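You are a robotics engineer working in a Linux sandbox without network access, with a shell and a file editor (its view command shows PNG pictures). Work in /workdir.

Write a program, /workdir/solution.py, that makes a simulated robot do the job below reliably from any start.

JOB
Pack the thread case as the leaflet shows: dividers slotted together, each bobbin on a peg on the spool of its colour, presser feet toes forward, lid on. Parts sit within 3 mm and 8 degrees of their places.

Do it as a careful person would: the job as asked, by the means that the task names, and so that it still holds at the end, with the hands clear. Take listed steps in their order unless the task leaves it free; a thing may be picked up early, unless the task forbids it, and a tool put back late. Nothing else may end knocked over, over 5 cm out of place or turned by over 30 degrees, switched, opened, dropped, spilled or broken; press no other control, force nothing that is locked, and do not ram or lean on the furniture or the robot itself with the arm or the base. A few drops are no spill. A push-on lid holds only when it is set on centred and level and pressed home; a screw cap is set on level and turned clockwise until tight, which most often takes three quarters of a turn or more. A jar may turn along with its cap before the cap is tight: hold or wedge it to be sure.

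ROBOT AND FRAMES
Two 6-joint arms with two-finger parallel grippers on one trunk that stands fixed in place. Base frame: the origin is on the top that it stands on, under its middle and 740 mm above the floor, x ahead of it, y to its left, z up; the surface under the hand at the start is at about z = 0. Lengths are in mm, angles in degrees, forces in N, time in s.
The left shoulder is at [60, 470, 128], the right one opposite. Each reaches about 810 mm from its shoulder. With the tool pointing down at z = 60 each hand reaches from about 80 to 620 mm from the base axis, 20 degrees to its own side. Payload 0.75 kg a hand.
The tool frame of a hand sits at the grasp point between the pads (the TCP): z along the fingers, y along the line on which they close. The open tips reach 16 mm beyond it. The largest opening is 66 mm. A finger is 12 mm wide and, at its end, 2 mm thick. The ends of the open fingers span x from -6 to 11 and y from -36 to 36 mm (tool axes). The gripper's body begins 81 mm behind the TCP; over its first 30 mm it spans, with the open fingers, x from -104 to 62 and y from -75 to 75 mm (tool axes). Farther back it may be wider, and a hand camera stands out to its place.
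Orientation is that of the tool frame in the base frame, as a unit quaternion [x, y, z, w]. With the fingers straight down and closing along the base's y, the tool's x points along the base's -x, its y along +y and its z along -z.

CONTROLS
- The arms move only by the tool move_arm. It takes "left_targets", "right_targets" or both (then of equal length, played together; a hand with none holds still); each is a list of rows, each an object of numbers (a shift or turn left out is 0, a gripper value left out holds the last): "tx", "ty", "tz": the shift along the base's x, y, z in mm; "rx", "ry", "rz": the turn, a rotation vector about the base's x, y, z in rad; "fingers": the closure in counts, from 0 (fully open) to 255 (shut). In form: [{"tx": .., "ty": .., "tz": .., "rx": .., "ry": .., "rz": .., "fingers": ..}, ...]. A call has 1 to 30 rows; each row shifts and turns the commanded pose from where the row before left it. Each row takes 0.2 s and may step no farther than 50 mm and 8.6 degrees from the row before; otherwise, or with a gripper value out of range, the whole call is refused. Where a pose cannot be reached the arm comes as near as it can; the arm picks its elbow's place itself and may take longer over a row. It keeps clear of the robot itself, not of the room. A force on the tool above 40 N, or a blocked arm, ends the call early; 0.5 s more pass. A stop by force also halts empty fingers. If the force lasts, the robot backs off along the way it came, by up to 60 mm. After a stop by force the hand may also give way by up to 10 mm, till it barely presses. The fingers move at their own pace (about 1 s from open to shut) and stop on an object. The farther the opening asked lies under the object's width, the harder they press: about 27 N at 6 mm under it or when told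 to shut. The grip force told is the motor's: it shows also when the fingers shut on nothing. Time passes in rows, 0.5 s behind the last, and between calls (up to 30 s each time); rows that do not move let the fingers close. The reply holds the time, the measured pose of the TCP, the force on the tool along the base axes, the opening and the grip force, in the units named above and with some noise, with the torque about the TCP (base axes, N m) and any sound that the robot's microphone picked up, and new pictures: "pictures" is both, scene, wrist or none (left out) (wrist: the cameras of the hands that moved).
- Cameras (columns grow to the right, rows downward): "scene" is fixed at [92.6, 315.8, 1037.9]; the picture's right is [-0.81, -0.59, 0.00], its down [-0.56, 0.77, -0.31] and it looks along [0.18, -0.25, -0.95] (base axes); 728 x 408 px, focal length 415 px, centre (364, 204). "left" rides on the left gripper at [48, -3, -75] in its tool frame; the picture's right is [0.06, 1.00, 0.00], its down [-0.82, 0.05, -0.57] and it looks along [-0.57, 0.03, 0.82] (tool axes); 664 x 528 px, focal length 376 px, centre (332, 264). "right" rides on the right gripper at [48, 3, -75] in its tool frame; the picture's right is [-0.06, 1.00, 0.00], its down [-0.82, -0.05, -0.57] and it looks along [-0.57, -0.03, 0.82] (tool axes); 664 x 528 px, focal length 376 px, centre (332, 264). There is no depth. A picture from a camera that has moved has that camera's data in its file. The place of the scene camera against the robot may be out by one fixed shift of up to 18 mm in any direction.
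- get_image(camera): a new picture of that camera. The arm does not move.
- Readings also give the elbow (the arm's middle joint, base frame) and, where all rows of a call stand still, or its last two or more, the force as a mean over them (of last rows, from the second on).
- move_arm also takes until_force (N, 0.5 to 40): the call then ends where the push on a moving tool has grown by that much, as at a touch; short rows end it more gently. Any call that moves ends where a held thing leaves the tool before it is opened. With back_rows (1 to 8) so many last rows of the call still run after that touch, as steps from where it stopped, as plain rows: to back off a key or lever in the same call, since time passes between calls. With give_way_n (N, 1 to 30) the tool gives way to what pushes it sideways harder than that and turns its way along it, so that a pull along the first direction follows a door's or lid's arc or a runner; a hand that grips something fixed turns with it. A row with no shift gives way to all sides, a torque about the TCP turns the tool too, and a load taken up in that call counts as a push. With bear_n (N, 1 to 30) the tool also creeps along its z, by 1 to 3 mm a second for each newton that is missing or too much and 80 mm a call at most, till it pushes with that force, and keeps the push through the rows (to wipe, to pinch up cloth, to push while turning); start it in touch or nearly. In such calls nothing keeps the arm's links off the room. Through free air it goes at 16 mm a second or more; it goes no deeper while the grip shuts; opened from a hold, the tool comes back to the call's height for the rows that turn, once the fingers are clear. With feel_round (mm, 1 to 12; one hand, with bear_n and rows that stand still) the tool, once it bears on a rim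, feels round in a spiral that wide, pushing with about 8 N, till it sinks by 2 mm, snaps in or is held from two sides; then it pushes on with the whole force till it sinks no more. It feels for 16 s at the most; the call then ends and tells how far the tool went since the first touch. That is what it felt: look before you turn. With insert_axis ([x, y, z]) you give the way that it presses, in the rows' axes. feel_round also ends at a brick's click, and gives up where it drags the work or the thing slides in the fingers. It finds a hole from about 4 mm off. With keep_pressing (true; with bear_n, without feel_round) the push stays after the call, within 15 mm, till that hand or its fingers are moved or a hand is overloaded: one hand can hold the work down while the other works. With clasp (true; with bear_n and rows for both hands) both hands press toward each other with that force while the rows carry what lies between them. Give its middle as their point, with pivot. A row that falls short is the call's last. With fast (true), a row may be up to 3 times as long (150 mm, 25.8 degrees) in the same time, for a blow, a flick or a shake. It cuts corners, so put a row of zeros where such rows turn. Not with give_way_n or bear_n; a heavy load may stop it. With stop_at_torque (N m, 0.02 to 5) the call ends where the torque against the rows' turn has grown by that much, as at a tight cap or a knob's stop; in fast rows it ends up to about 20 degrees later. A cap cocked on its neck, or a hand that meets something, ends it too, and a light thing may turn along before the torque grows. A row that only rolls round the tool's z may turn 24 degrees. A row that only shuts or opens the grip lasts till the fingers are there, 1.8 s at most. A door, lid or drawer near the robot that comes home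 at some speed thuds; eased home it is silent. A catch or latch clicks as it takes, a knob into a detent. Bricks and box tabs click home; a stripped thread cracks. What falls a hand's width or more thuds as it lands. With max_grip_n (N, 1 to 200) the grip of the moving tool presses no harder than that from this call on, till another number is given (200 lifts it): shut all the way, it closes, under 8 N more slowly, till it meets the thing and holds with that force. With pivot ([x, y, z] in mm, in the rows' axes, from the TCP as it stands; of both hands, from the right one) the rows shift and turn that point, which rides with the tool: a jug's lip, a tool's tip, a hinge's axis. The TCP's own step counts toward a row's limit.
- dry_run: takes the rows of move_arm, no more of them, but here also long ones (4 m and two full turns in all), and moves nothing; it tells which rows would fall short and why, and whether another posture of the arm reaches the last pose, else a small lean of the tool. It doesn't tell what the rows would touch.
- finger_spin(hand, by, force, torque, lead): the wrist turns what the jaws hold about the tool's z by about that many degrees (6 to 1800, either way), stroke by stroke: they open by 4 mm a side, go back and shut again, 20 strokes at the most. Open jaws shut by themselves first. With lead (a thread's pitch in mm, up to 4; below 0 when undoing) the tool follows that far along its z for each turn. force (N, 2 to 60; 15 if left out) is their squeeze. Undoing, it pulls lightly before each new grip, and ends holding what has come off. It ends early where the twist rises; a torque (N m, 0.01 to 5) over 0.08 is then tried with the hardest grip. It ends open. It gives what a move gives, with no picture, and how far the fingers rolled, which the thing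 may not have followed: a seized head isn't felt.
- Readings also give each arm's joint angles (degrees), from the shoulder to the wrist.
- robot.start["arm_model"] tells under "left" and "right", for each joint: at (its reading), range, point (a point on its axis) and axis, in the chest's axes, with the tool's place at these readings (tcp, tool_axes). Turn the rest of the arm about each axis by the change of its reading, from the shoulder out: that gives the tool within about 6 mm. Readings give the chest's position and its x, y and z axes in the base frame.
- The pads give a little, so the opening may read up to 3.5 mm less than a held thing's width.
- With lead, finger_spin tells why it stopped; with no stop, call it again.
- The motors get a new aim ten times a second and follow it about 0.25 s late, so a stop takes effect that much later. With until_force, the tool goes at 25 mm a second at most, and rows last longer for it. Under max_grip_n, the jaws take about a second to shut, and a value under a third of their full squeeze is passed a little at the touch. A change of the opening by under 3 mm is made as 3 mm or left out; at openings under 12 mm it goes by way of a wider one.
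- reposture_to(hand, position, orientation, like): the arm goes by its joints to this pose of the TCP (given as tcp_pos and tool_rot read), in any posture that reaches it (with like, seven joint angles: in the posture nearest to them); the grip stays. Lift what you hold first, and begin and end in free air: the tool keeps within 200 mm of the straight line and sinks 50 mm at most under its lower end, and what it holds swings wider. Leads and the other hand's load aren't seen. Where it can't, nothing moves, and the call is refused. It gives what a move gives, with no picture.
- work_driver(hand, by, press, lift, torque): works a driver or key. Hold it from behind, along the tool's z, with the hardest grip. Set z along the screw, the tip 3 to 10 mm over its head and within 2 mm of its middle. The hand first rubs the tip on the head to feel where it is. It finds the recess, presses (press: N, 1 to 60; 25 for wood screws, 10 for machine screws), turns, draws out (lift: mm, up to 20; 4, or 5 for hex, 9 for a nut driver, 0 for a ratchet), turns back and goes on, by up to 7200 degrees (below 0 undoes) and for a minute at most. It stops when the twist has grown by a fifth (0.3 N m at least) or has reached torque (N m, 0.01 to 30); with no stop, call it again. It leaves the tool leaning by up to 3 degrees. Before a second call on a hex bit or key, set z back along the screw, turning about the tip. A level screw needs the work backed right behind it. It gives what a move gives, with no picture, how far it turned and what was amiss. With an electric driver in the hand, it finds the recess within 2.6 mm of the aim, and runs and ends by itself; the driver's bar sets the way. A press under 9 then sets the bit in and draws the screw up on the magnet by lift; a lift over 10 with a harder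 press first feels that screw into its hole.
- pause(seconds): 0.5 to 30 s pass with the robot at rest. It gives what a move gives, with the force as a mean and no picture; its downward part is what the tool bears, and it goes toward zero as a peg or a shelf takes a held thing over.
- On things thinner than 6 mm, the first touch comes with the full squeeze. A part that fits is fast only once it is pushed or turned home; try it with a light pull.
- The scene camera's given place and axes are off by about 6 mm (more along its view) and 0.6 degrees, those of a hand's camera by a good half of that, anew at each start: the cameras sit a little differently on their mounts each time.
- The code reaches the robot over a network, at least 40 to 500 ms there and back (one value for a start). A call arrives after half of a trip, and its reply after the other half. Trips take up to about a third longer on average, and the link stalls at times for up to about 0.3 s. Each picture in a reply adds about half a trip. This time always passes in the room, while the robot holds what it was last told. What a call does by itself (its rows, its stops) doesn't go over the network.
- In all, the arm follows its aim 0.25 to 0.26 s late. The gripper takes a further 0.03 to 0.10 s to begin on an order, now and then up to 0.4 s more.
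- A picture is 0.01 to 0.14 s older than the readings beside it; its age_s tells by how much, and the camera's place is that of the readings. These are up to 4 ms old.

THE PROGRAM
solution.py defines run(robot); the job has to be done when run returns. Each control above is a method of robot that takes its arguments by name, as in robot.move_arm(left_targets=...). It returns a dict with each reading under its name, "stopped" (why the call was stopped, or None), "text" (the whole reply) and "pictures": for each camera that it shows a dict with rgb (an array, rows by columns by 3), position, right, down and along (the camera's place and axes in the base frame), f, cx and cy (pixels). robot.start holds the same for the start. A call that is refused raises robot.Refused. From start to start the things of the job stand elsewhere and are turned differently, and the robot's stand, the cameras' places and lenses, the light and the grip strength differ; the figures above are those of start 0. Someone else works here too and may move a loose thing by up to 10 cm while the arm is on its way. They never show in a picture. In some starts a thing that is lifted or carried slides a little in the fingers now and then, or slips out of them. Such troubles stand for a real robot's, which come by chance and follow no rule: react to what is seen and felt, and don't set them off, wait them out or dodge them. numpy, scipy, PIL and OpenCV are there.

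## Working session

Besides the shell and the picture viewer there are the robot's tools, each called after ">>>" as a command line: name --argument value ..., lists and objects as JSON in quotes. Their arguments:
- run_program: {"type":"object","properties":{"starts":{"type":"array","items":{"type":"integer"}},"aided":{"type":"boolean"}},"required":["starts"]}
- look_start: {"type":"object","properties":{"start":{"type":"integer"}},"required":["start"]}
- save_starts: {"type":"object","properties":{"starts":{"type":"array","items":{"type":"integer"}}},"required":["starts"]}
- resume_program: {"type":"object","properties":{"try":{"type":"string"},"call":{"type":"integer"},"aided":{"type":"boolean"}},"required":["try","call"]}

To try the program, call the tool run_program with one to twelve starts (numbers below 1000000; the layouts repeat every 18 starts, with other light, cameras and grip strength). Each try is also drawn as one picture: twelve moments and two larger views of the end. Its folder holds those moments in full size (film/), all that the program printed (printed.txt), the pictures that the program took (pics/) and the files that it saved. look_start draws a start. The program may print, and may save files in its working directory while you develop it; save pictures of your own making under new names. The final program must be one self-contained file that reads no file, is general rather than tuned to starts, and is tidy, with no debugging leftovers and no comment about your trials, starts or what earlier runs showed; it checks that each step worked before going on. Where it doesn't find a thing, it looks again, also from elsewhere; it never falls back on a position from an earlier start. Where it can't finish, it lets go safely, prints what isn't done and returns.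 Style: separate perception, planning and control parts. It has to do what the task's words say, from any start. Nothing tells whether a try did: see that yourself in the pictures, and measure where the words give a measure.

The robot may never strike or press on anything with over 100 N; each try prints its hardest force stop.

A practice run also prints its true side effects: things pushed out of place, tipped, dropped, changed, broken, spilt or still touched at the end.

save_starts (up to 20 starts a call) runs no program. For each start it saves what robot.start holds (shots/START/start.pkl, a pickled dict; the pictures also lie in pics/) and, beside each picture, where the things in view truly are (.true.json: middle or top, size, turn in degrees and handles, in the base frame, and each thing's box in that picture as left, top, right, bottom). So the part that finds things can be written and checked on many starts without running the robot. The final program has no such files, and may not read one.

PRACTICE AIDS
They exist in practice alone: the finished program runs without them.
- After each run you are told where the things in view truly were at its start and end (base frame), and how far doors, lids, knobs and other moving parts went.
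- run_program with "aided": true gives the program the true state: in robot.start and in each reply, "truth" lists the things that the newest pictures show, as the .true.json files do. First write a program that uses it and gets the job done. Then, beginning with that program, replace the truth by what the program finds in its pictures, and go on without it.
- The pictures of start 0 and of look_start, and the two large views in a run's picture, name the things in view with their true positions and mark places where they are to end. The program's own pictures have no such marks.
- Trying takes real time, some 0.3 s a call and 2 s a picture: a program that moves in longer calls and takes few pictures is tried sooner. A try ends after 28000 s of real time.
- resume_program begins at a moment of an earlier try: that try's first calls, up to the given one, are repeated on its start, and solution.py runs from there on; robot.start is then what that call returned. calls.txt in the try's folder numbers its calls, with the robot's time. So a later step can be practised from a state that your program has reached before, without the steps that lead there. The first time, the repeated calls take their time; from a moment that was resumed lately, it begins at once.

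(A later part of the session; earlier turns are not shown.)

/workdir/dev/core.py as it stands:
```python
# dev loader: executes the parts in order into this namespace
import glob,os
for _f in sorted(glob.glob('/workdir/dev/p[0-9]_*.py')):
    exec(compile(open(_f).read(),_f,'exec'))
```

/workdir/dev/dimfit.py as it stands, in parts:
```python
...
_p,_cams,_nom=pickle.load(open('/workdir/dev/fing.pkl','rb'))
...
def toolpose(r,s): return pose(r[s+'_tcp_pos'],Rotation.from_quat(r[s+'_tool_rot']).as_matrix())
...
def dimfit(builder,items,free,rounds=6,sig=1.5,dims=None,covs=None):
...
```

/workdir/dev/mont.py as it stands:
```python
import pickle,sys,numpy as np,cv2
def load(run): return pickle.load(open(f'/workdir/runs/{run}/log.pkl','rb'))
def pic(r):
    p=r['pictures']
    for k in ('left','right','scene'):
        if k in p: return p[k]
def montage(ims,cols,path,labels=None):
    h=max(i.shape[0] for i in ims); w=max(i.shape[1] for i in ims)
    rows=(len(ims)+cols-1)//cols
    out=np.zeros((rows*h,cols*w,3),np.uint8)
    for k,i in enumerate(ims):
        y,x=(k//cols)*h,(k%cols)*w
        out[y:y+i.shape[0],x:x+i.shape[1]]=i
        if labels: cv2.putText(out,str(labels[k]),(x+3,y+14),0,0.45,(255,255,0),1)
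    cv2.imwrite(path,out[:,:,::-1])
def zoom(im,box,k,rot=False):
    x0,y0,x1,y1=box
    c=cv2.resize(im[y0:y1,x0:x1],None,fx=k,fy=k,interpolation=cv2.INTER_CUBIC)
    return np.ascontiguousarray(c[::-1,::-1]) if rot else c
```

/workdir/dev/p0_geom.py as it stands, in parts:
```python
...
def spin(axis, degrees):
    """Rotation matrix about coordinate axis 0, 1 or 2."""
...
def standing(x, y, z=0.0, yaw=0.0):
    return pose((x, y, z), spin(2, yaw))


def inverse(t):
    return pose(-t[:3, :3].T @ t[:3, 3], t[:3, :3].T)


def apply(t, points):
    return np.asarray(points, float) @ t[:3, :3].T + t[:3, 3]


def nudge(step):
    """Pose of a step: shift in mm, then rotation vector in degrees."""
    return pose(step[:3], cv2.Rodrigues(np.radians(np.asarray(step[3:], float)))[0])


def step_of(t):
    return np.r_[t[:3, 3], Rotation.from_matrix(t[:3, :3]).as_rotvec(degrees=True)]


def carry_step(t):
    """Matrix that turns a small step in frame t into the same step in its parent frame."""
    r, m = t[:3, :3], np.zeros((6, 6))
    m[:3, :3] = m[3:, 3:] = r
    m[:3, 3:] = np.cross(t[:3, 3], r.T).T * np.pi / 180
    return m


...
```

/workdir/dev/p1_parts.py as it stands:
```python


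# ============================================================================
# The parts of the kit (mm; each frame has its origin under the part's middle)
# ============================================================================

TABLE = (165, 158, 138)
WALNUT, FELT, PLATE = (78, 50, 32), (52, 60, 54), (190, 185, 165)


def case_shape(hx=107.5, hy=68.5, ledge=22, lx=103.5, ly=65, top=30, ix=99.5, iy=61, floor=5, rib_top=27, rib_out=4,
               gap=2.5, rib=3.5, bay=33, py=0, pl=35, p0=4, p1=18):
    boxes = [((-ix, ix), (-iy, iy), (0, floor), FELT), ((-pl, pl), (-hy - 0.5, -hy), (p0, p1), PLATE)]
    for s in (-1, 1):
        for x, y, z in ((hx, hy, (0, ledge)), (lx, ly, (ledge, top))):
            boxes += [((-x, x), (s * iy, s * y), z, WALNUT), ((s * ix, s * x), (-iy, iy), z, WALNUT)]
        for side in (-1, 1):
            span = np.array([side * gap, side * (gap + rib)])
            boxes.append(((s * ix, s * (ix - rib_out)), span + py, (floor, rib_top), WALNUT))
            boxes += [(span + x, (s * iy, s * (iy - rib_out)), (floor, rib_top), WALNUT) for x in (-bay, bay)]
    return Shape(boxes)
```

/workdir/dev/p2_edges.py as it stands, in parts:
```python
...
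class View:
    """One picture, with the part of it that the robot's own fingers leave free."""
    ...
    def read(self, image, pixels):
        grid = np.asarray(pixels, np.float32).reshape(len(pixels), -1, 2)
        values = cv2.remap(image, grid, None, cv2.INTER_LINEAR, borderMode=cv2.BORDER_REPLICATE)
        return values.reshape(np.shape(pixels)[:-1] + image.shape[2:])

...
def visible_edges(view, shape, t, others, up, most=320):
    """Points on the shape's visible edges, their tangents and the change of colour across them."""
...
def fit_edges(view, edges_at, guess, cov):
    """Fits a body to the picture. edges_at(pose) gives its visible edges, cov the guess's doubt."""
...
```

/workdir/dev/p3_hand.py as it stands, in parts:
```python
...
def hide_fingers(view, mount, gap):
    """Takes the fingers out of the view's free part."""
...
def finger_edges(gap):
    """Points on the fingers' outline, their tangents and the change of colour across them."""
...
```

```bash
cd /workdir/dev
mv p3_hand.py p3b_hand.py.tmp; cat > p1_arm.py <<'EOF'


# ============================================================================
# The arm's kinematics
# ============================================================================

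class Linkage:
    """Joint angles <-> tool pose, for an arm with a turning base, two links and a ball wrist."""

    UPPER, FORE, HAND = np.array([60.0, 0, 300]), 300.0, 199.7
    TOOL = np.array([[0, 0, 1.0], [0, 1, 0], [-1, 0, 0]])

    def __init__(self, start, side):
        model = start['arm_model'][side]
        self.shoulder = np.round(np.add(model['point'][1], start['chest position']))
        self.sense = np.sign(model['axis'][0][2])
        self.low, self.high = np.delete(model['range'], 2, 0).T

    def frames(self, q):
        """The tool's pose, and each joint's place and axis."""
        s = self.sense
        upper = spin(2, s * q[0]) @ spin(1, q[1])
        fore = upper @ spin(1, q[2] - 90)
        bent = fore @ spin(0, s * q[3]) @ spin(1, q[4])
        elbow = self.shoulder + upper @ self.UPPER
        wrist = elbow + self.FORE * fore[:, 0]
        tool = pose(wrist + self.HAND * bent[:, 0], bent @ spin(0, s * q[5]) @ self.TOOL)
        places = np.array([self.shoulder, self.shoulder, elbow, wrist, wrist, wrist])
        axes = np.array([(0, 0, s), upper[:, 1], upper[:, 1], s * fore[:, 0], bent[:, 1], s * bent[:, 0]])
        return tool, places, axes

    def tool(self, q):
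        return self.frames(q)[0]

    def slopes(self, q):
        """The tool's step in base axes for one degree of each joint."""
        tool, places, axes = self.frames(q)
        return np.vstack([np.cross(axes, tool[:3, 3] - places).T * np.pi / 180, axes.T])

    def loads(self, q):
        """The torques (N m) that the arm's own weight puts on its joints, roughly."""
        tool, places, axes = self.frames(q)
        masses = ((2, 0.8, 0.2 * places[1] + 0.8 * places[2]), (3, 0.8, 0.4 * places[2] + 0.6 * places[3]),
                  (6, 0.8, apply(tool, (-12, 0, -80))))
        return sum((np.arange(6) < joints) * (np.cross(centre - places, (0, 0, -9.81e-3 * mass)) * axes).sum(1)
                   for joints, mass, centre in masses)

    def angles(self, tools):
        """Joint angles for one or many tool poses; NaN where the wrist is beyond reach."""
        turn = tools[..., :3, :3] @ self.TOOL.T
        x, y, z = np.moveaxis(tools[..., :3, 3] - self.HAND * turn[..., 0] - self.shoulder, -1, 0)
        upper, lean = np.linalg.norm(self.UPPER), np.arctan2(self.UPPER[0], self.UPPER[2])
        fold = (x * x + y * y + z * z - upper ** 2 - self.FORE ** 2) / (2 * upper * self.FORE)
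        bend = np.arccos(np.where(np.abs(fold) < 1, fold, np.nan))
        rise = np.arctan2(z, np.hypot(x, y)) + np.arctan2(self.FORE * np.sin(bend), upper + self.FORE * fold)
        bearing, dip = np.arctan2(y, x), bend - rise
        ca, sa, cd, sd = np.cos(bearing), np.sin(bearing), np.cos(dip), np.sin(dip)
        fore = np.stack([np.stack(row, -1) for row in
                         ((ca * cd, sa * cd, -sd), (-sa, ca, 0 * sa), (ca * sd, sa * sd, cd))], -2)
        m, s = fore @ turn, self.sense
        return np.degrees(np.stack([s * bearing, np.pi / 2 - rise - lean, bend + lean,
                                    s * np.arctan2(m[..., 1, 0], -m[..., 2, 0]), np.arccos(np.clip(m[..., 0, 0], -1, 1)),
                                    s * np.arctan2(m[..., 0, 1], m[..., 0, 2])], -1))
EOF
mv p1_parts.py p2_parts.py; mv p2_edges.py p3_edges.py; cat p3b_hand.py.tmp >> p3_edges.py; rm p3b_hand.py.tmp
cat > p4_belief.py <<'EOF'


# ============================================================================
# Perception: one Kalman filter over the arms' errors, the cameras and all things
# ============================================================================

class Frame:
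    """A pose in a parent frame (None is the base), whose doubt the filter keeps."""

    def __init__(self, parent, local):
        self.parent, self.local = parent, local

    def link(self):
        """The pose in the parent, and how it steps with this frame's unknowns."""
        return self.local, np.eye(6)

    def correct(self, step):
        self.local = self.local @ nudge(step)

    @property
    def pose(self):
        return self.local if self.parent is None else self.parent.pose @ self.local


class Tool(Frame):
    """Where the fingers truly are: the motors' readings with fixed, load-bound and passing errors."""

    FIXED = (0.6, 0.5, 0.6, 1.5, 2.5, 2.5)
    SAG = (0.001, 0.03, 0.05, 0.3, 0.4, 0.001)
    PASSING = np.array([0.05, 0.06, 0.08, 0.1, 0.1, 0.1])
    DOUBT = np.r_[FIXED, SAG, PASSING, 1, 0.5, 1]

    def __init__(self, linkage, q):
        self.parent, self.linkage, self.q = None, linkage, q
        self.errors = np.r_[np.zeros(18), 3, 0, 0]
        self.correct(0)

    def error_at(self, q):
        return self.errors[:6] + self.errors[6:12] * self.linkage.loads(q) + self.errors[12:18]

    def pose_at(self, q):
        return self.linkage.tool(q + self.error_at(q)) @ pose(self.errors[18:])

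    def angles(self, tools):
        """The readings at which the fingers are truly at these poses."""
        q = self.linkage.angles(tools @ pose(-self.errors[18:]))
        return q - self.error_at(q - self.errors[:6] if q.ndim == 1 else self.q)

    def link(self):
        joints = np.kron(np.eye(2), self.local[:3, :3].T) @ self.linkage.slopes(self.q + self.error_at(self.q))
        return self.local, np.hstack([joints, joints * self.linkage.loads(self.q), joints, np.eye(6, 3)])

    def correct(self, step):
        self.errors = self.errors + step
        self.local = self.pose_at(self.q)


class Belief:
    """The joint doubt about all frames."""

    PICTURE_FLOOR = np.diag([0.12, 0.12, 0.2, 0.12, 0.12, 0.08]) ** 2

    def __init__(self):
        self.cov, self.slots = np.zeros((0, 0)), {}

    def add(self, frame, doubt):
        n = len(self.cov)
        self.slots[frame] = slice(n, n + len(doubt))
        self.cov = np.pad(self.cov, (0, len(doubt)))
        self.loosen(frame, doubt)
        return frame

    def loosen(self, frame, doubt):
        slot = self.slots[frame]
        self.cov[slot, slot] += np.diag(np.square(doubt))

    def in_base(self, frame):
        if frame is None:
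            return np.eye(4), np.zeros((6, len(self.cov)))
        (t, slopes), (local, own) = self.in_base(frame.parent), frame.link()
        slopes = carry_step(inverse(local)) @ slopes
        slopes[:, self.slots[frame]] += own
        return t @ local, slopes

    def between(self, a, b):
        """The pose of b in a, and how it steps with all unknowns."""
        (ta, slopes_a), (tb, slopes_b) = self.in_base(a), self.in_base(b)
        t = inverse(ta) @ tb
        return t, slopes_b - carry_step(inverse(t)) @ slopes_a

    def guess(self, a, b):
        t, slopes = self.between(a, b)
        return t, slopes @ self.cov @ slopes.T

    def observe(self, a, b, fit):
        """Takes in a measured pose of b in a."""
        blur = np.linalg.inv(np.eye(6) + fit.information @ self.PICTURE_FLOOR)
        information, pull = blur @ fit.information, blur @ fit.pull
        total = np.zeros(len(self.cov))
        for _ in range(3):
            t, slopes = self.between(a, b)
            shared = self.cov @ slopes.T
            gain = shared @ np.linalg.inv(np.eye(6) + information @ slopes @ shared)
            step = gain @ (pull - information @ (step_of(inverse(fit.pose) @ t) - slopes @ total)) - total
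            total += step
            for frame, slot in self.slots.items():
                frame.correct(step[slot])
        self.cov -= gain @ information @ shared.T
        self.cov = (self.cov + self.cov.T) / 2

    def attach(self, frame, parent, local=None, kept=(1,) * 6, doubt=(0,) * 6):
        """Hangs a frame on a new parent, where it is or at a given pose; only kept axes keep their doubt."""
        t, slopes = self.between(parent, frame)
        if local is not None:
            slopes = np.kron(np.eye(2), local[:3, :3].T @ t[:3, :3]) @ slopes
        slopes = slopes * np.array(kept)[:, None]
        slot, shared = self.slots[frame], slopes @ self.cov
        self.cov[slot], self.cov[:, slot] = shared, shared.T
        self.cov[slot, slot] = shared @ slopes.T
        frame.parent, frame.local = parent, t if local is None else local
        self.loosen(frame, doubt)

    def moved(self, tool, q):
        """New readings: the passing errors fade with the way that each joint went."""
        kept = np.exp(-np.abs(q - tool.q) / 4 - 0.3 * (np.abs(q - tool.q).max() > 0.15))
        rows = np.arange(len(self.cov))[self.slots[tool]][12:18]
        self.cov[rows] *= kept[:, None]
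        self.cov[:, rows] *= kept
        self.cov[rows, rows] += (1 - kept ** 2) * tool.PASSING ** 2
        tool.q = q
        tool.correct(np.r_[np.zeros(12), (kept - 1) * tool.errors[12:18], np.zeros(3)])
EOF
python3 - <<'EOF'
s=open('p2_parts.py').read()
s=s.replace("ly=65, top=30, ix=99.5, iy=61, floor=5, rib_top=27, rib_out=4,","ly=64.5, top=29.5, ix=99.5, iy=60.5, floor=7, rib_top=28.5, rib_out=4.8,").replace("gap=2.5, rib=3.5, bay=33, py=0, pl=35, p0=4, p1=18","gap=2.9, rib=3.1, bay=33.5, py=0, pl=36, p0=4, p1=20")
open('p2_parts.py','w').write(s)
EOF
cat > t5.py <<'EOF'
from dimfit import *
import sys
shape=case_shape()
def qread(link,r,side,mode):
    qa=link.angles(toolpose(r,side)); qj=np.delete(r[side+'_joint angles'],2)
    if mode=='tcp': return qa
    if mode=='joint': return qj
    J=link.slopes(qa); Wt=J.T@np.diag([1/.1]*3+[1/.08]*3)**2@J; Wj=np.eye(6)/.04**2
    return np.linalg.solve(Wt+Wj,Wt@qa+Wj@qj)
def runit(start,mode,fits=None):
    st=pickle.load(open(f'../shots/{start}/start.pkl','rb')); L=load(f'006_start{start}')
    T=[t for t in L[1]['truth'] if t['name']=='thread case'][0]
    B=Belief(); table=B.add(Frame(None,np.eye(4)),[.001,.001,1,.05,.05,.001]); case=B.add(Frame(table,standing(*T['centre'][:2],0,T['yaw'])),[5,5,.05,.02,.02,2])
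    H={}
    for side,y in (('left',-2.7),('right',2.7)):
        link=Linkage(st,side); tool=B.add(Tool(link,qread(link,st,side,mode)),Tool.DOUBT); v=View(st['pictures'][side])
        cam=B.add(Frame(tool,pose((49,y,-72.8),_nomR[side])),[3,3,5.5,.25,.25,.25]); H[side]=link,tool,cam
        f=fit_edges(v,lambda t:finger_edges(65.9),*B.guess(cam,tool)); B.observe(cam,tool,f)
    out={}; inn=[]; items=[]
    for i,r in enumerate(L):
        side=r['cmd'][0]; link,tool,cam=H[side]; B.moved(tool,qread(link,r,side,mode))
        if r['tag']!='cal': continue
        g,cov=B.guess(cam,case)
        if fits is None:
            v=View(r['pictures'][side]); hide_fingers(v,cam.local,65.9)
            f=fit_edges(v,lambda t:visible_edges(v,shape,t,[],t[:3,2]),g,cov*2); out[i]=f; items.append([v,f.pose,g,cov])
        else: f=fits[i]
        B.observe(cam,case,f); inn.append(np.r_[step_of(inverse(g)@B.guess(cam,case)[0]),np.sqrt(np.diag(cov)),f.match,side=='left'])
    inn=np.array(inn); late=np.r_[6:36,42:72]
    print(start,mode,'innov',inn[late,:6].std(0),'pred',inn[late,6:12].mean(0),'match',inn[:,12].mean())
    if fits is None:
        print(inn[:4]); print(step_of(case.pose),step_of(table.pose))
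        for side in H: print(H[side][1].errors, np.sqrt(np.diag(B.cov)[B.slots[H[side][1]]])[:6])
        pickle.dump(items,open(f'/tmp/items{start}.pkl','wb'))
    return out
import dimfit
_nomR={s:dimfit._nom[s][:3,:3] for s in dimfit._nom}
if __name__=='__main__':
  for start in (0,4):
    fits=runit(start,'both')
    for m in ('tcp','joint'): runit(start,m,fits)
EOF
time python3 t5.py
```

```text
0 both innov [1.26 1.41 0.83 0.14 0.15 0.08] pred [0.91 0.9  0.87 0.15 0.16 0.12] match 0.3341942084006735
[[-14.33  10.43   0.33  -0.78   2.93  -3.27  17.54  13.44   7.17   1.73   2.55   3.23   0.24   1.  ]
 [ -1.77   1.08  -1.22   0.02   0.3    0.26   1.55   1.38   1.12   0.28   0.43   0.22   0.24   1.  ]
 [ -1.86   0.12  -1.82   0.36  -0.21   0.27   1.27   1.27   1.21   0.24   0.39   0.19   0.25   1.  ]
 [  0.22   0.73  -0.19   0.08  -0.08  -0.05   1.06   1.07   0.77   0.2    0.19   0.15   0.26   1.  ]]
[354.73  41.12  -0.85   0.01   0.04 -91.28] [ 0.    0.   -0.77  0.03  0.02  0.  ]
[-0.18 -0.06 -0.55  0.08 -1.46  4.2   0.    0.02 -0.01 -0.11 -0.03 -0.    0.    0.    0.    0.    0.    0.    5.85 -1.26 -0.06] [0.06 0.17 0.22 0.05 0.08 0.13]
[ 0.43  0.96 -0.53 -0.56 -2.03 -0.82  0.   -0.04 -0.07 -0.11  0.38 -0.   -0.    0.   -0.   -0.   -0.   -0.    3.96 -0.64 -0.72] [0.05 0.15 0.21 0.05 0.08 0.14]
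0 tcp innov [1.28 1.45 0.84 0.14 0.16 0.08] pred [0.91 0.9  0.87 0.15 0.16 0.12] match 0.3341942084006735
0 joint innov [1.28 1.48 0.98 0.14 0.16 0.08] pred [0.91 0.9  0.87 0.15 0.16 0.12] match 0.3341942084006735
4 both innov [0.59 0.65 0.68 0.12 0.1  0.07] pred [0.85 0.9  0.79 0.17 0.14 0.12] match 0.359666183186248
[[  1.92 -20.22   0.75  -2.9   -0.34   1.64  13.04  17.7    7.13   2.6    1.63   3.24   0.3    1.  ]
 [ -3.57   1.87  -1.73   0.43   0.28  -0.15   1.37   1.44   1.27   0.42   0.28   0.22   0.34   1.  ]
 [ -1.04   2.94  -4.04   0.55  -0.62  -0.48   1.33   1.15   1.1    0.41   0.23   0.22   0.34   1.  ]
 [ -0.69  -0.17   0.46  -0.04  -0.07   0.06   0.9    1.08   0.89   0.25   0.16   0.15   0.42   1.  ]]
[231.34 -12.94   1.77  -0.     0.08  -8.  ] [ 0.   -0.    2.02  0.    0.06  0.  ]
[-0.55  0.26 -0.12  1.3   3.49 -1.58  0.   -0.   -0.01 -0.17 -0.16 -0.    0.   -0.   -0.   -0.    0.   -0.    4.07  0.7  -1.7 ] [0.06 0.16 0.21 0.05 0.08 0.15]
[ 0.64 -0.54  0.7  -1.32  0.98 -1.13  0.    0.02  0.01 -0.14 -0.28 -0.    0.    0.   -0.    0.   -0.    0.    3.98  0.14 -1.24] [0.06 0.14 0.2  0.05 0.08 0.14]
4 tcp innov [0.62 0.71 0.69 0.12 0.11 0.07] pred [0.85 0.9  0.79 0.17 0.14 0.12] match 0.359666183186248
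4 joint innov [0.59 0.69 0.75 0.13 0.1  0.07] pred [0.85 0.9  0.79 0.17 0.14 0.12] match 0.359666183186248
real	0m13.317s
user	0m20.736s
sys	0m1.610s
```

```bash
cd /workdir && ls -la . dev runs && wc -l dev/*.py
```

```text
.:
total 40
drwxr-xr-x  8 agent agent 4096 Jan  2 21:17 .
drwxr-xr-x 22 root  root  4096 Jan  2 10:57 ..
drwxr-xr-x  3 agent agent 4096 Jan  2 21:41 dev
drwxr-xr-x  2 agent agent 4096 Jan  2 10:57 pics
drwxr-xr-x  8 agent agent 4096 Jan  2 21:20 runs
drwxr-xr-x 20 agent agent 4096 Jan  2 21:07 shots
-rw-r--r--  1 agent agent 1568 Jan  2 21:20 solution.py
drwxr-xr-x  3 agent agent 4096 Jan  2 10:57 start0
drwxr-xr-x  2 agent agent 4096 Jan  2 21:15 v

dev:
total 272
drwxr-xr-x 3 agent agent  4096 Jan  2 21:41 .
drwxr-xr-x 8 agent agent  4096 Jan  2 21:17 ..
drwxr-xr-x 2 agent agent  4096 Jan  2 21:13 __pycache__
-rw-r--r-- 1 agent agent   179 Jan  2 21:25 core.py
-rw-r--r-- 1 agent agent  3838 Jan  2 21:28 dimfit.py
-rw-r--r-- 1 agent agent  3605 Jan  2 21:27 fing.pkl
-rw-r--r-- 1 agent agent  3251 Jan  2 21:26 fing.py
-rw-r--r-- 1 agent agent  2945 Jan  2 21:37 kfit.py
-rw-r--r-- 1 agent agent  1520 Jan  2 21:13 kin.py
-rw-r--r-- 1 agent agent   817 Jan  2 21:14 mont.py
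-rw-r--r-- 1 agent agent  7830 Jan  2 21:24 p0_geom.py
-rw-r--r-- 1 agent agent  3406 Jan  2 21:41 p1_arm.py
-rw-r--r-- 1 agent agent  1147 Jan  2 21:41 p2_parts.py
-rw-r--r-- 1 agent agent 10084 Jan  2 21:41 p3_edges.py
-rw-r--r-- 1 agent agent  5341 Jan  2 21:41 p4_belief.py
-rw-r--r-- 1 agent agent   953 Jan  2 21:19 plot.py
-rw-r--r-- 1 agent agent  5793 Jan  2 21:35 sfm.py
-rw-r--r-- 1 agent agent 91420 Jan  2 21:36 sfm0.pkl
-rw-r--r-- 1 agent agent 69365 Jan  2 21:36 sfm4.pkl
-rw-r--r-- 1 agent agent   815 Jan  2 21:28 t1.py
-rw-r--r-- 1 agent agent   726 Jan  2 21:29 t2.py
-rw-r--r-- 1 agent agent  1681 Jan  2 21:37 t3.py
-rw-r--r-- 1 agent agent  1378 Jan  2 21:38 t4.py
-rw-r--r-- 1 agent agent  2279 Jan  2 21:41 t5.py
-rw-r--r-- 1 agent agent  1574 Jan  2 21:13 xlib.py

runs:
total 32
drwxr-xr-x 8 agent agent 4096 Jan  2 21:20 .
drwxr-xr-x 8 agent agent 4096 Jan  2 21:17 ..
drwxr-xr-x 3 agent agent 4096 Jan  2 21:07 002_start1
drwxr-xr-x 4 agent agent 4096 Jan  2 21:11 003_start0
drwxr-xr-x 4 agent agent 4096 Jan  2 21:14 004_start0
drwxr-xr-x 4 agent agent 4096 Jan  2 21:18 005_start0
drwxr-xr-x 4 agent agent 4096 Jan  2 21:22 006_start0
drwxr-xr-x 4 agent agent 4096 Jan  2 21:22 006_start4
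    4 dev/core.py
   57 dev/dimfit.py
   61 dev/fing.py
   51 dev/kfit.py
   34 dev/kin.py
   19 dev/mont.py
  172 dev/p0_geom.py
   63 dev/p1_arm.py
   21 dev/p2_parts.py
  196 dev/p3_edges.py
  131 dev/p4_belief.py
   15 dev/plot.py
   75 dev/sfm.py
   13 dev/t1.py
   16 dev/t2.py
   26 dev/t3.py
   20 dev/t4.py
   41 dev/t5.py
   28 dev/xlib.py
 1043 total
```

```bash
cd /workdir/dev && cat core.py p0_geom.py p1_arm.py p2_parts.py
```

```text
# dev loader: executes the parts in order into this namespace
import glob,os
for _f in sorted(glob.glob('/workdir/dev/p[0-9]_*.py')):
    exec(compile(open(_f).read(),_f,'exec'))
import cv2
import numpy as np
from scipy import ndimage
from scipy.spatial.transform import Rotation


# ============================================================================
# Geometry
# ============================================================================

def spin(axis, degrees):
    """Rotation matrix about coordinate axis 0, 1 or 2."""
    c, s = np.cos(np.radians(degrees)), np.sin(np.radians(degrees))
    i, j = (axis + 1) % 3, (axis + 2) % 3
    m = np.eye(3)
    m[i, i], m[i, j], m[j, i], m[j, j] = c, -s, s, c
    return m


def pose(position=(0, 0, 0), rotation=None):
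    t = np.eye(4)
    t[:3, 3] = position
    if rotation is not None:
        t[:3, :3] = rotation
    return t


def standing(x, y, z=0.0, yaw=0.0):
    return pose((x, y, z), spin(2, yaw))


def inverse(t):
    return pose(-t[:3, :3].T @ t[:3, 3], t[:3, :3].T)


def apply(t, points):
    return np.asarray(points, float) @ t[:3, :3].T + t[:3, 3]


def nudge(step):
    """Pose of a step: shift in mm, then rotation vector in degrees."""
    return pose(step[:3], cv2.Rodrigues(np.radians(np.asarray(step[3:], float)))[0])


def step_of(t):
    return np.r_[t[:3, 3], Rotation.from_matrix(t[:3, :3]).as_rotvec(degrees=True)]


def carry_step(t):
    """Matrix that turns a small step in frame t into the same step in its parent frame."""
    r, m = t[:3, :3], np.zeros((6, 6))
    m[:3, :3] = m[3:, 3:] = r
    m[:3, 3:] = np.cross(t[:3, 3], r.T).T * np.pi / 180
    return m


def yaw_of(t):
    return float(np.degrees(np.arctan2(t[1, 0], t[0, 0])))


def tilt_of(t):
    return float(np.degrees(np.arccos(np.clip(t[2, 2], -1, 1))))


def unit(v):
    v = np.asarray(v, float)
    return v / np.maximum(np.linalg.norm(v, axis=-1, keepdims=True), 1e-9)


def wrap(degrees, period=360.0):
    return (degrees + period / 2) % period - period / 2


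class Shape:
    """A rigid body made of boxes and of cones that stand along its z axis.

    A box is ((x0, x1), (y0, y1), (z0, z1), colour[, pose]), a cone (z0, z1, r0, r1, colour).
    """

    def __init__(self, boxes=(), cones=()):
        spans = np.array([np.sort(b[:3]) for b in boxes], float).reshape(-1, 3, 2)
        frames = [(b[4] if len(b) > 4 else np.eye(4)) @ pose(s.mean(1)) for b, s in zip(boxes, spans)]
        self.frames = np.array(frames).reshape(-1, 4, 4)
        self.halves = (spans[:, :, 1] - spans[:, :, 0]) / 2
        self.cones = np.array([c[:4] for c in cones], float).reshape(-1, 4)
        self.colours = np.array([b[3] for b in boxes] + [c[4] for c in cones], float)
        corners = np.array([(i, j, k) for i in (-1, 1) for j in (-1, 1) for k in (-1, 1)])
        ring = np.array([(np.cos(a), np.sin(a)) for a in np.arange(12) * np.pi / 6])
        self.hull = np.vstack([apply(f, corners * h) for f, h in zip(self.frames, self.halves)]
                              + [np.c_[ring * r, np.full(12, z)] for c in self.cones for z, r in (c[::2], c[1::2])])
        self.middle = (self.hull.min(0) + self.hull.max(0)) / 2
        self.radius = np.linalg.norm(self.hull - self.middle, axis=1).max()
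        self.height = self.hull[:, 2].max()
        self.round = not boxes

    def cast(self, eye, rays):
        """First hit of each ray from the eye: distance in ray lengths, normal and colour."""
        depths, normals = [], []
        if len(self.halves):
            turn = self.frames[:, :3, :3]
            start = np.einsum('mij,mi->mj', turn, eye - self.frames[:, :3, 3])[:, None]
            way = rays @ turn + 1e-12
            reach = self.halves[:, None] * np.sign(way)
            enter, leave = (-reach - start) / way, (reach - start) / way
            face, near = enter.argmax(2), enter.max(2)
            depths.append(np.where((near < leave.min(2)) & (near > 0), near, np.inf))
            facing = -np.sign(np.take_along_axis(way, face[..., None], 2))
            normals.append(turn[np.arange(len(turn))[:, None], :, face] * facing)
        if len(self.cones):
            z0, z1, r0, r1 = self.cones.T[:, :, None]
            slope = (r1 - r0) / (z1 - z0)
            r_eye, r_way = r0 + slope * (eye[2] - z0), slope * rays[:, 2]
            a = (rays[:, :2] ** 2).sum(1) - r_way ** 2 + 1e-12
            b = rays[:, :2] @ eye[:2] - r_eye * r_way
            square = b * b - a * (eye[:2] @ eye[:2] - r_eye ** 2)
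            side = (-b - np.sqrt(np.abs(square))) / a
            z = eye[2] + side * rays[:, 2]
            side = np.where((square > 0) & (side > 0) & (z > z0) & (z < z1), side, np.inf)
            falling = rays[:, 2] < 0
            cap = (np.where(falling, z1, z0) - eye[2]) / (rays[:, 2] + 1e-12)
            on_cap = np.linalg.norm(eye[:2] + cap[..., None] * rays[:, :2], axis=2) < np.where(falling, r1, r0)
            cap = np.where(on_cap & (cap > 0), cap, np.inf)
            outward = unit(eye[:2] + np.minimum(side, 1e6)[..., None] * rays[:, :2])
            wall = unit(np.dstack([outward, np.broadcast_to(-slope, side.shape)]))
            depths.append(np.minimum(side, cap))
            normals.append(np.where((cap < side)[..., None], np.outer(np.where(falling, 1, -1), (0, 0, 1)), wall))
        depths, normals = np.vstack(depths), np.vstack(normals)
        first, each = depths.argmin(0), np.arange(len(rays))
        return depths[first, each], normals[first, each], self.colours[first]

    def edges(self, eye, spacing):
        """Points along all edges and outlines as seen from the eye, their tangents and their solids."""
        found = []

        def line(a, b, solid):
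            n = int(np.linalg.norm(b - a) / spacing + 0.5)
            share = (np.arange(n)[:, None] + 0.5) / max(n, 1)
            found.append(np.c_[a + share * (b - a), np.tile(unit(b - a), (n, 1)), np.full(n, solid)])

        for solid, (frame, half) in enumerate(zip(self.frames, self.halves)):
            seen = apply(inverse(frame), eye)
            for axis in np.flatnonzero(half > spacing / 4):
                for signs in ((-1, -1), (-1, 1), (1, -1), (1, 1)):
                    side = np.insert(signs, axis, 0)
                    if np.any(seen * side > half):
                        along = np.eye(3)[axis]
                        line(*apply(frame, [(side - along) * half, (side + along) * half]), solid)
        bearing, distance = np.arctan2(eye[1], eye[0]), np.hypot(eye[0], eye[1])
        for solid, (z0, z1, r0, r1) in enumerate(self.cones, len(self.halves)):
            for z, r in ((z0, r0), (z1, r1))[z1 - z0 < 0.5:]:
                a = np.linspace(0, 2 * np.pi, int(2 * np.pi * r / spacing) + 2)[1:]
                found.append(np.c_[r * np.cos(a), r * np.sin(a), a * 0 + z, -np.sin(a), np.cos(a), a * 0, a * 0 + solid])
            graze = (r0 + (r1 - r0) / (z1 - z0) * (eye[2] - z0)) / max(distance, 1e-6)
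            if abs(graze) < 1:
                for a in (bearing - np.arccos(graze), bearing + np.arccos(graze)):
                    line(*(np.array([r * np.cos(a), r * np.sin(a), z]) for z, r in ((z0, r0), (z1, r1))), solid)
        found = np.vstack(found)
        return found[:, :3], found[:, 3:6], found[:, 6].astype(int)

    def distance(self, points):
        """Distance of each point from the body, negative inside."""
        gaps = []
        if len(self.halves):
            local = (points - self.frames[:, None, :3, 3]) @ self.frames[:, :3, :3]
            gaps.append(np.abs(local) - self.halves[:, None])
        if len(self.cones):
            z0, z1, r0, r1 = self.cones.T[:, :, None]
            z = points[:, 2]
            out = np.hypot(points[:, 0], points[:, 1]) - r0 - (r1 - r0) * np.clip((z - z0) / (z1 - z0), 0, 1)
            gaps.append(np.dstack([out, np.maximum(z0 - z, z - z1), np.full(out.shape, -1e3)]))
        gaps = np.vstack(gaps)
        return (np.linalg.norm(np.maximum(gaps, 0), axis=2) + np.minimum(gaps.max(2), 0)).min(0)


# ============================================================================
# The arm's kinematics
# ============================================================================

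class Linkage:
    """Joint angles <-> tool pose, for an arm with a turning base, two links and a ball wrist."""

    UPPER, FORE, HAND = np.array([60.0, 0, 300]), 300.0, 199.7
    TOOL = np.array([[0, 0, 1.0], [0, 1, 0], [-1, 0, 0]])

    def __init__(self, start, side):
        model = start['arm_model'][side]
        self.shoulder = np.round(np.add(model['point'][1], start['chest position']))
        self.sense = np.sign(model['axis'][0][2])
        self.low, self.high = np.delete(model['range'], 2, 0).T

    def frames(self, q):
        """The tool's pose, and each joint's place and axis."""
        s = self.sense
        upper = spin(2, s * q[0]) @ spin(1, q[1])
        fore = upper @ spin(1, q[2] - 90)
        bent = fore @ spin(0, s * q[3]) @ spin(1, q[4])
        elbow = self.shoulder + upper @ self.UPPER
        wrist = elbow + self.FORE * fore[:, 0]
        tool = pose(wrist + self.HAND * bent[:, 0], bent @ spin(0, s * q[5]) @ self.TOOL)
        places = np.array([self.shoulder, self.shoulder, elbow, wrist, wrist, wrist])
        axes = np.array([(0, 0, s), upper[:, 1], upper[:, 1], s * fore[:, 0], bent[:, 1], s * bent[:, 0]])
        return tool, places, axes

    def tool(self, q):
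        return self.frames(q)[0]

    def slopes(self, q):
        """The tool's step in base axes for one degree of each joint."""
        tool, places, axes = self.frames(q)
        return np.vstack([np.cross(axes, tool[:3, 3] - places).T * np.pi / 180, axes.T])

    def loads(self, q):
        """The torques (N m) that the arm's own weight puts on its joints, roughly."""
        tool, places, axes = self.frames(q)
        masses = ((2, 0.8, 0.2 * places[1] + 0.8 * places[2]), (3, 0.8, 0.4 * places[2] + 0.6 * places[3]),
                  (6, 0.8, apply(tool, (-12, 0, -80))))
        return sum((np.arange(6) < joints) * (np.cross(centre - places, (0, 0, -9.81e-3 * mass)) * axes).sum(1)
                   for joints, mass, centre in masses)

    def angles(self, tools):
        """Joint angles for one or many tool poses; NaN where the wrist is beyond reach."""
        turn = tools[..., :3, :3] @ self.TOOL.T
        x, y, z = np.moveaxis(tools[..., :3, 3] - self.HAND * turn[..., 0] - self.shoulder, -1, 0)
        upper, lean = np.linalg.norm(self.UPPER), np.arctan2(self.UPPER[0], self.UPPER[2])
        fold = (x * x + y * y + z * z - upper ** 2 - self.FORE ** 2) / (2 * upper * self.FORE)
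        bend = np.arccos(np.where(np.abs(fold) < 1, fold, np.nan))
        rise = np.arctan2(z, np.hypot(x, y)) + np.arctan2(self.FORE * np.sin(bend), upper + self.FORE * fold)
        bearing, dip = np.arctan2(y, x), bend - rise
        ca, sa, cd, sd = np.cos(bearing), np.sin(bearing), np.cos(dip), np.sin(dip)
        fore = np.stack([np.stack(row, -1) for row in
                         ((ca * cd, sa * cd, -sd), (-sa, ca, 0 * sa), (ca * sd, sa * sd, cd))], -2)
        m, s = fore @ turn, self.sense
        return np.degrees(np.stack([s * bearing, np.pi / 2 - rise - lean, bend + lean,
                                    s * np.arctan2(m[..., 1, 0], -m[..., 2, 0]), np.arccos(np.clip(m[..., 0, 0], -1, 1)),
                                    s * np.arctan2(m[..., 0, 1], m[..., 0, 2])], -1))


# ============================================================================
# The parts of the kit (mm; each frame has its origin under the part's middle)
# ============================================================================

TABLE = (165, 158, 138)
WALNUT, FELT, PLATE = (78, 50, 32), (52, 60, 54), (190, 185, 165)


def case_shape(hx=107.5, hy=68.5, ledge=22, lx=103.5, ly=64.5, top=29.5, ix=99.5, iy=60.5, floor=7, rib_top=28.5, rib_out=4.8,
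               gap=2.9, rib=3.1, bay=33.5, py=0, pl=36, p0=4, p1=20):
    boxes = [((-ix, ix), (-iy, iy), (0, floor), FELT), ((-pl, pl), (-hy - 0.5, -hy), (p0, p1), PLATE)]
    for s in (-1, 1):
        for x, y, z in ((hx, hy, (0, ledge)), (lx, ly, (ledge, top))):
            boxes += [((-x, x), (s * iy, s * y), z, WALNUT), ((s * ix, s * x), (-iy, iy), z, WALNUT)]
        for side in (-1, 1):
            span = np.array([side * gap, side * (gap + rib)])
            boxes.append(((s * ix, s * (ix - rib_out)), span + py, (floor, rib_top), WALNUT))
            boxes += [(span + x, (s * iy, s * (iy - rib_out)), (floor, rib_top), WALNUT) for x in (-bay, bay)]
    return Shape(boxes)
```

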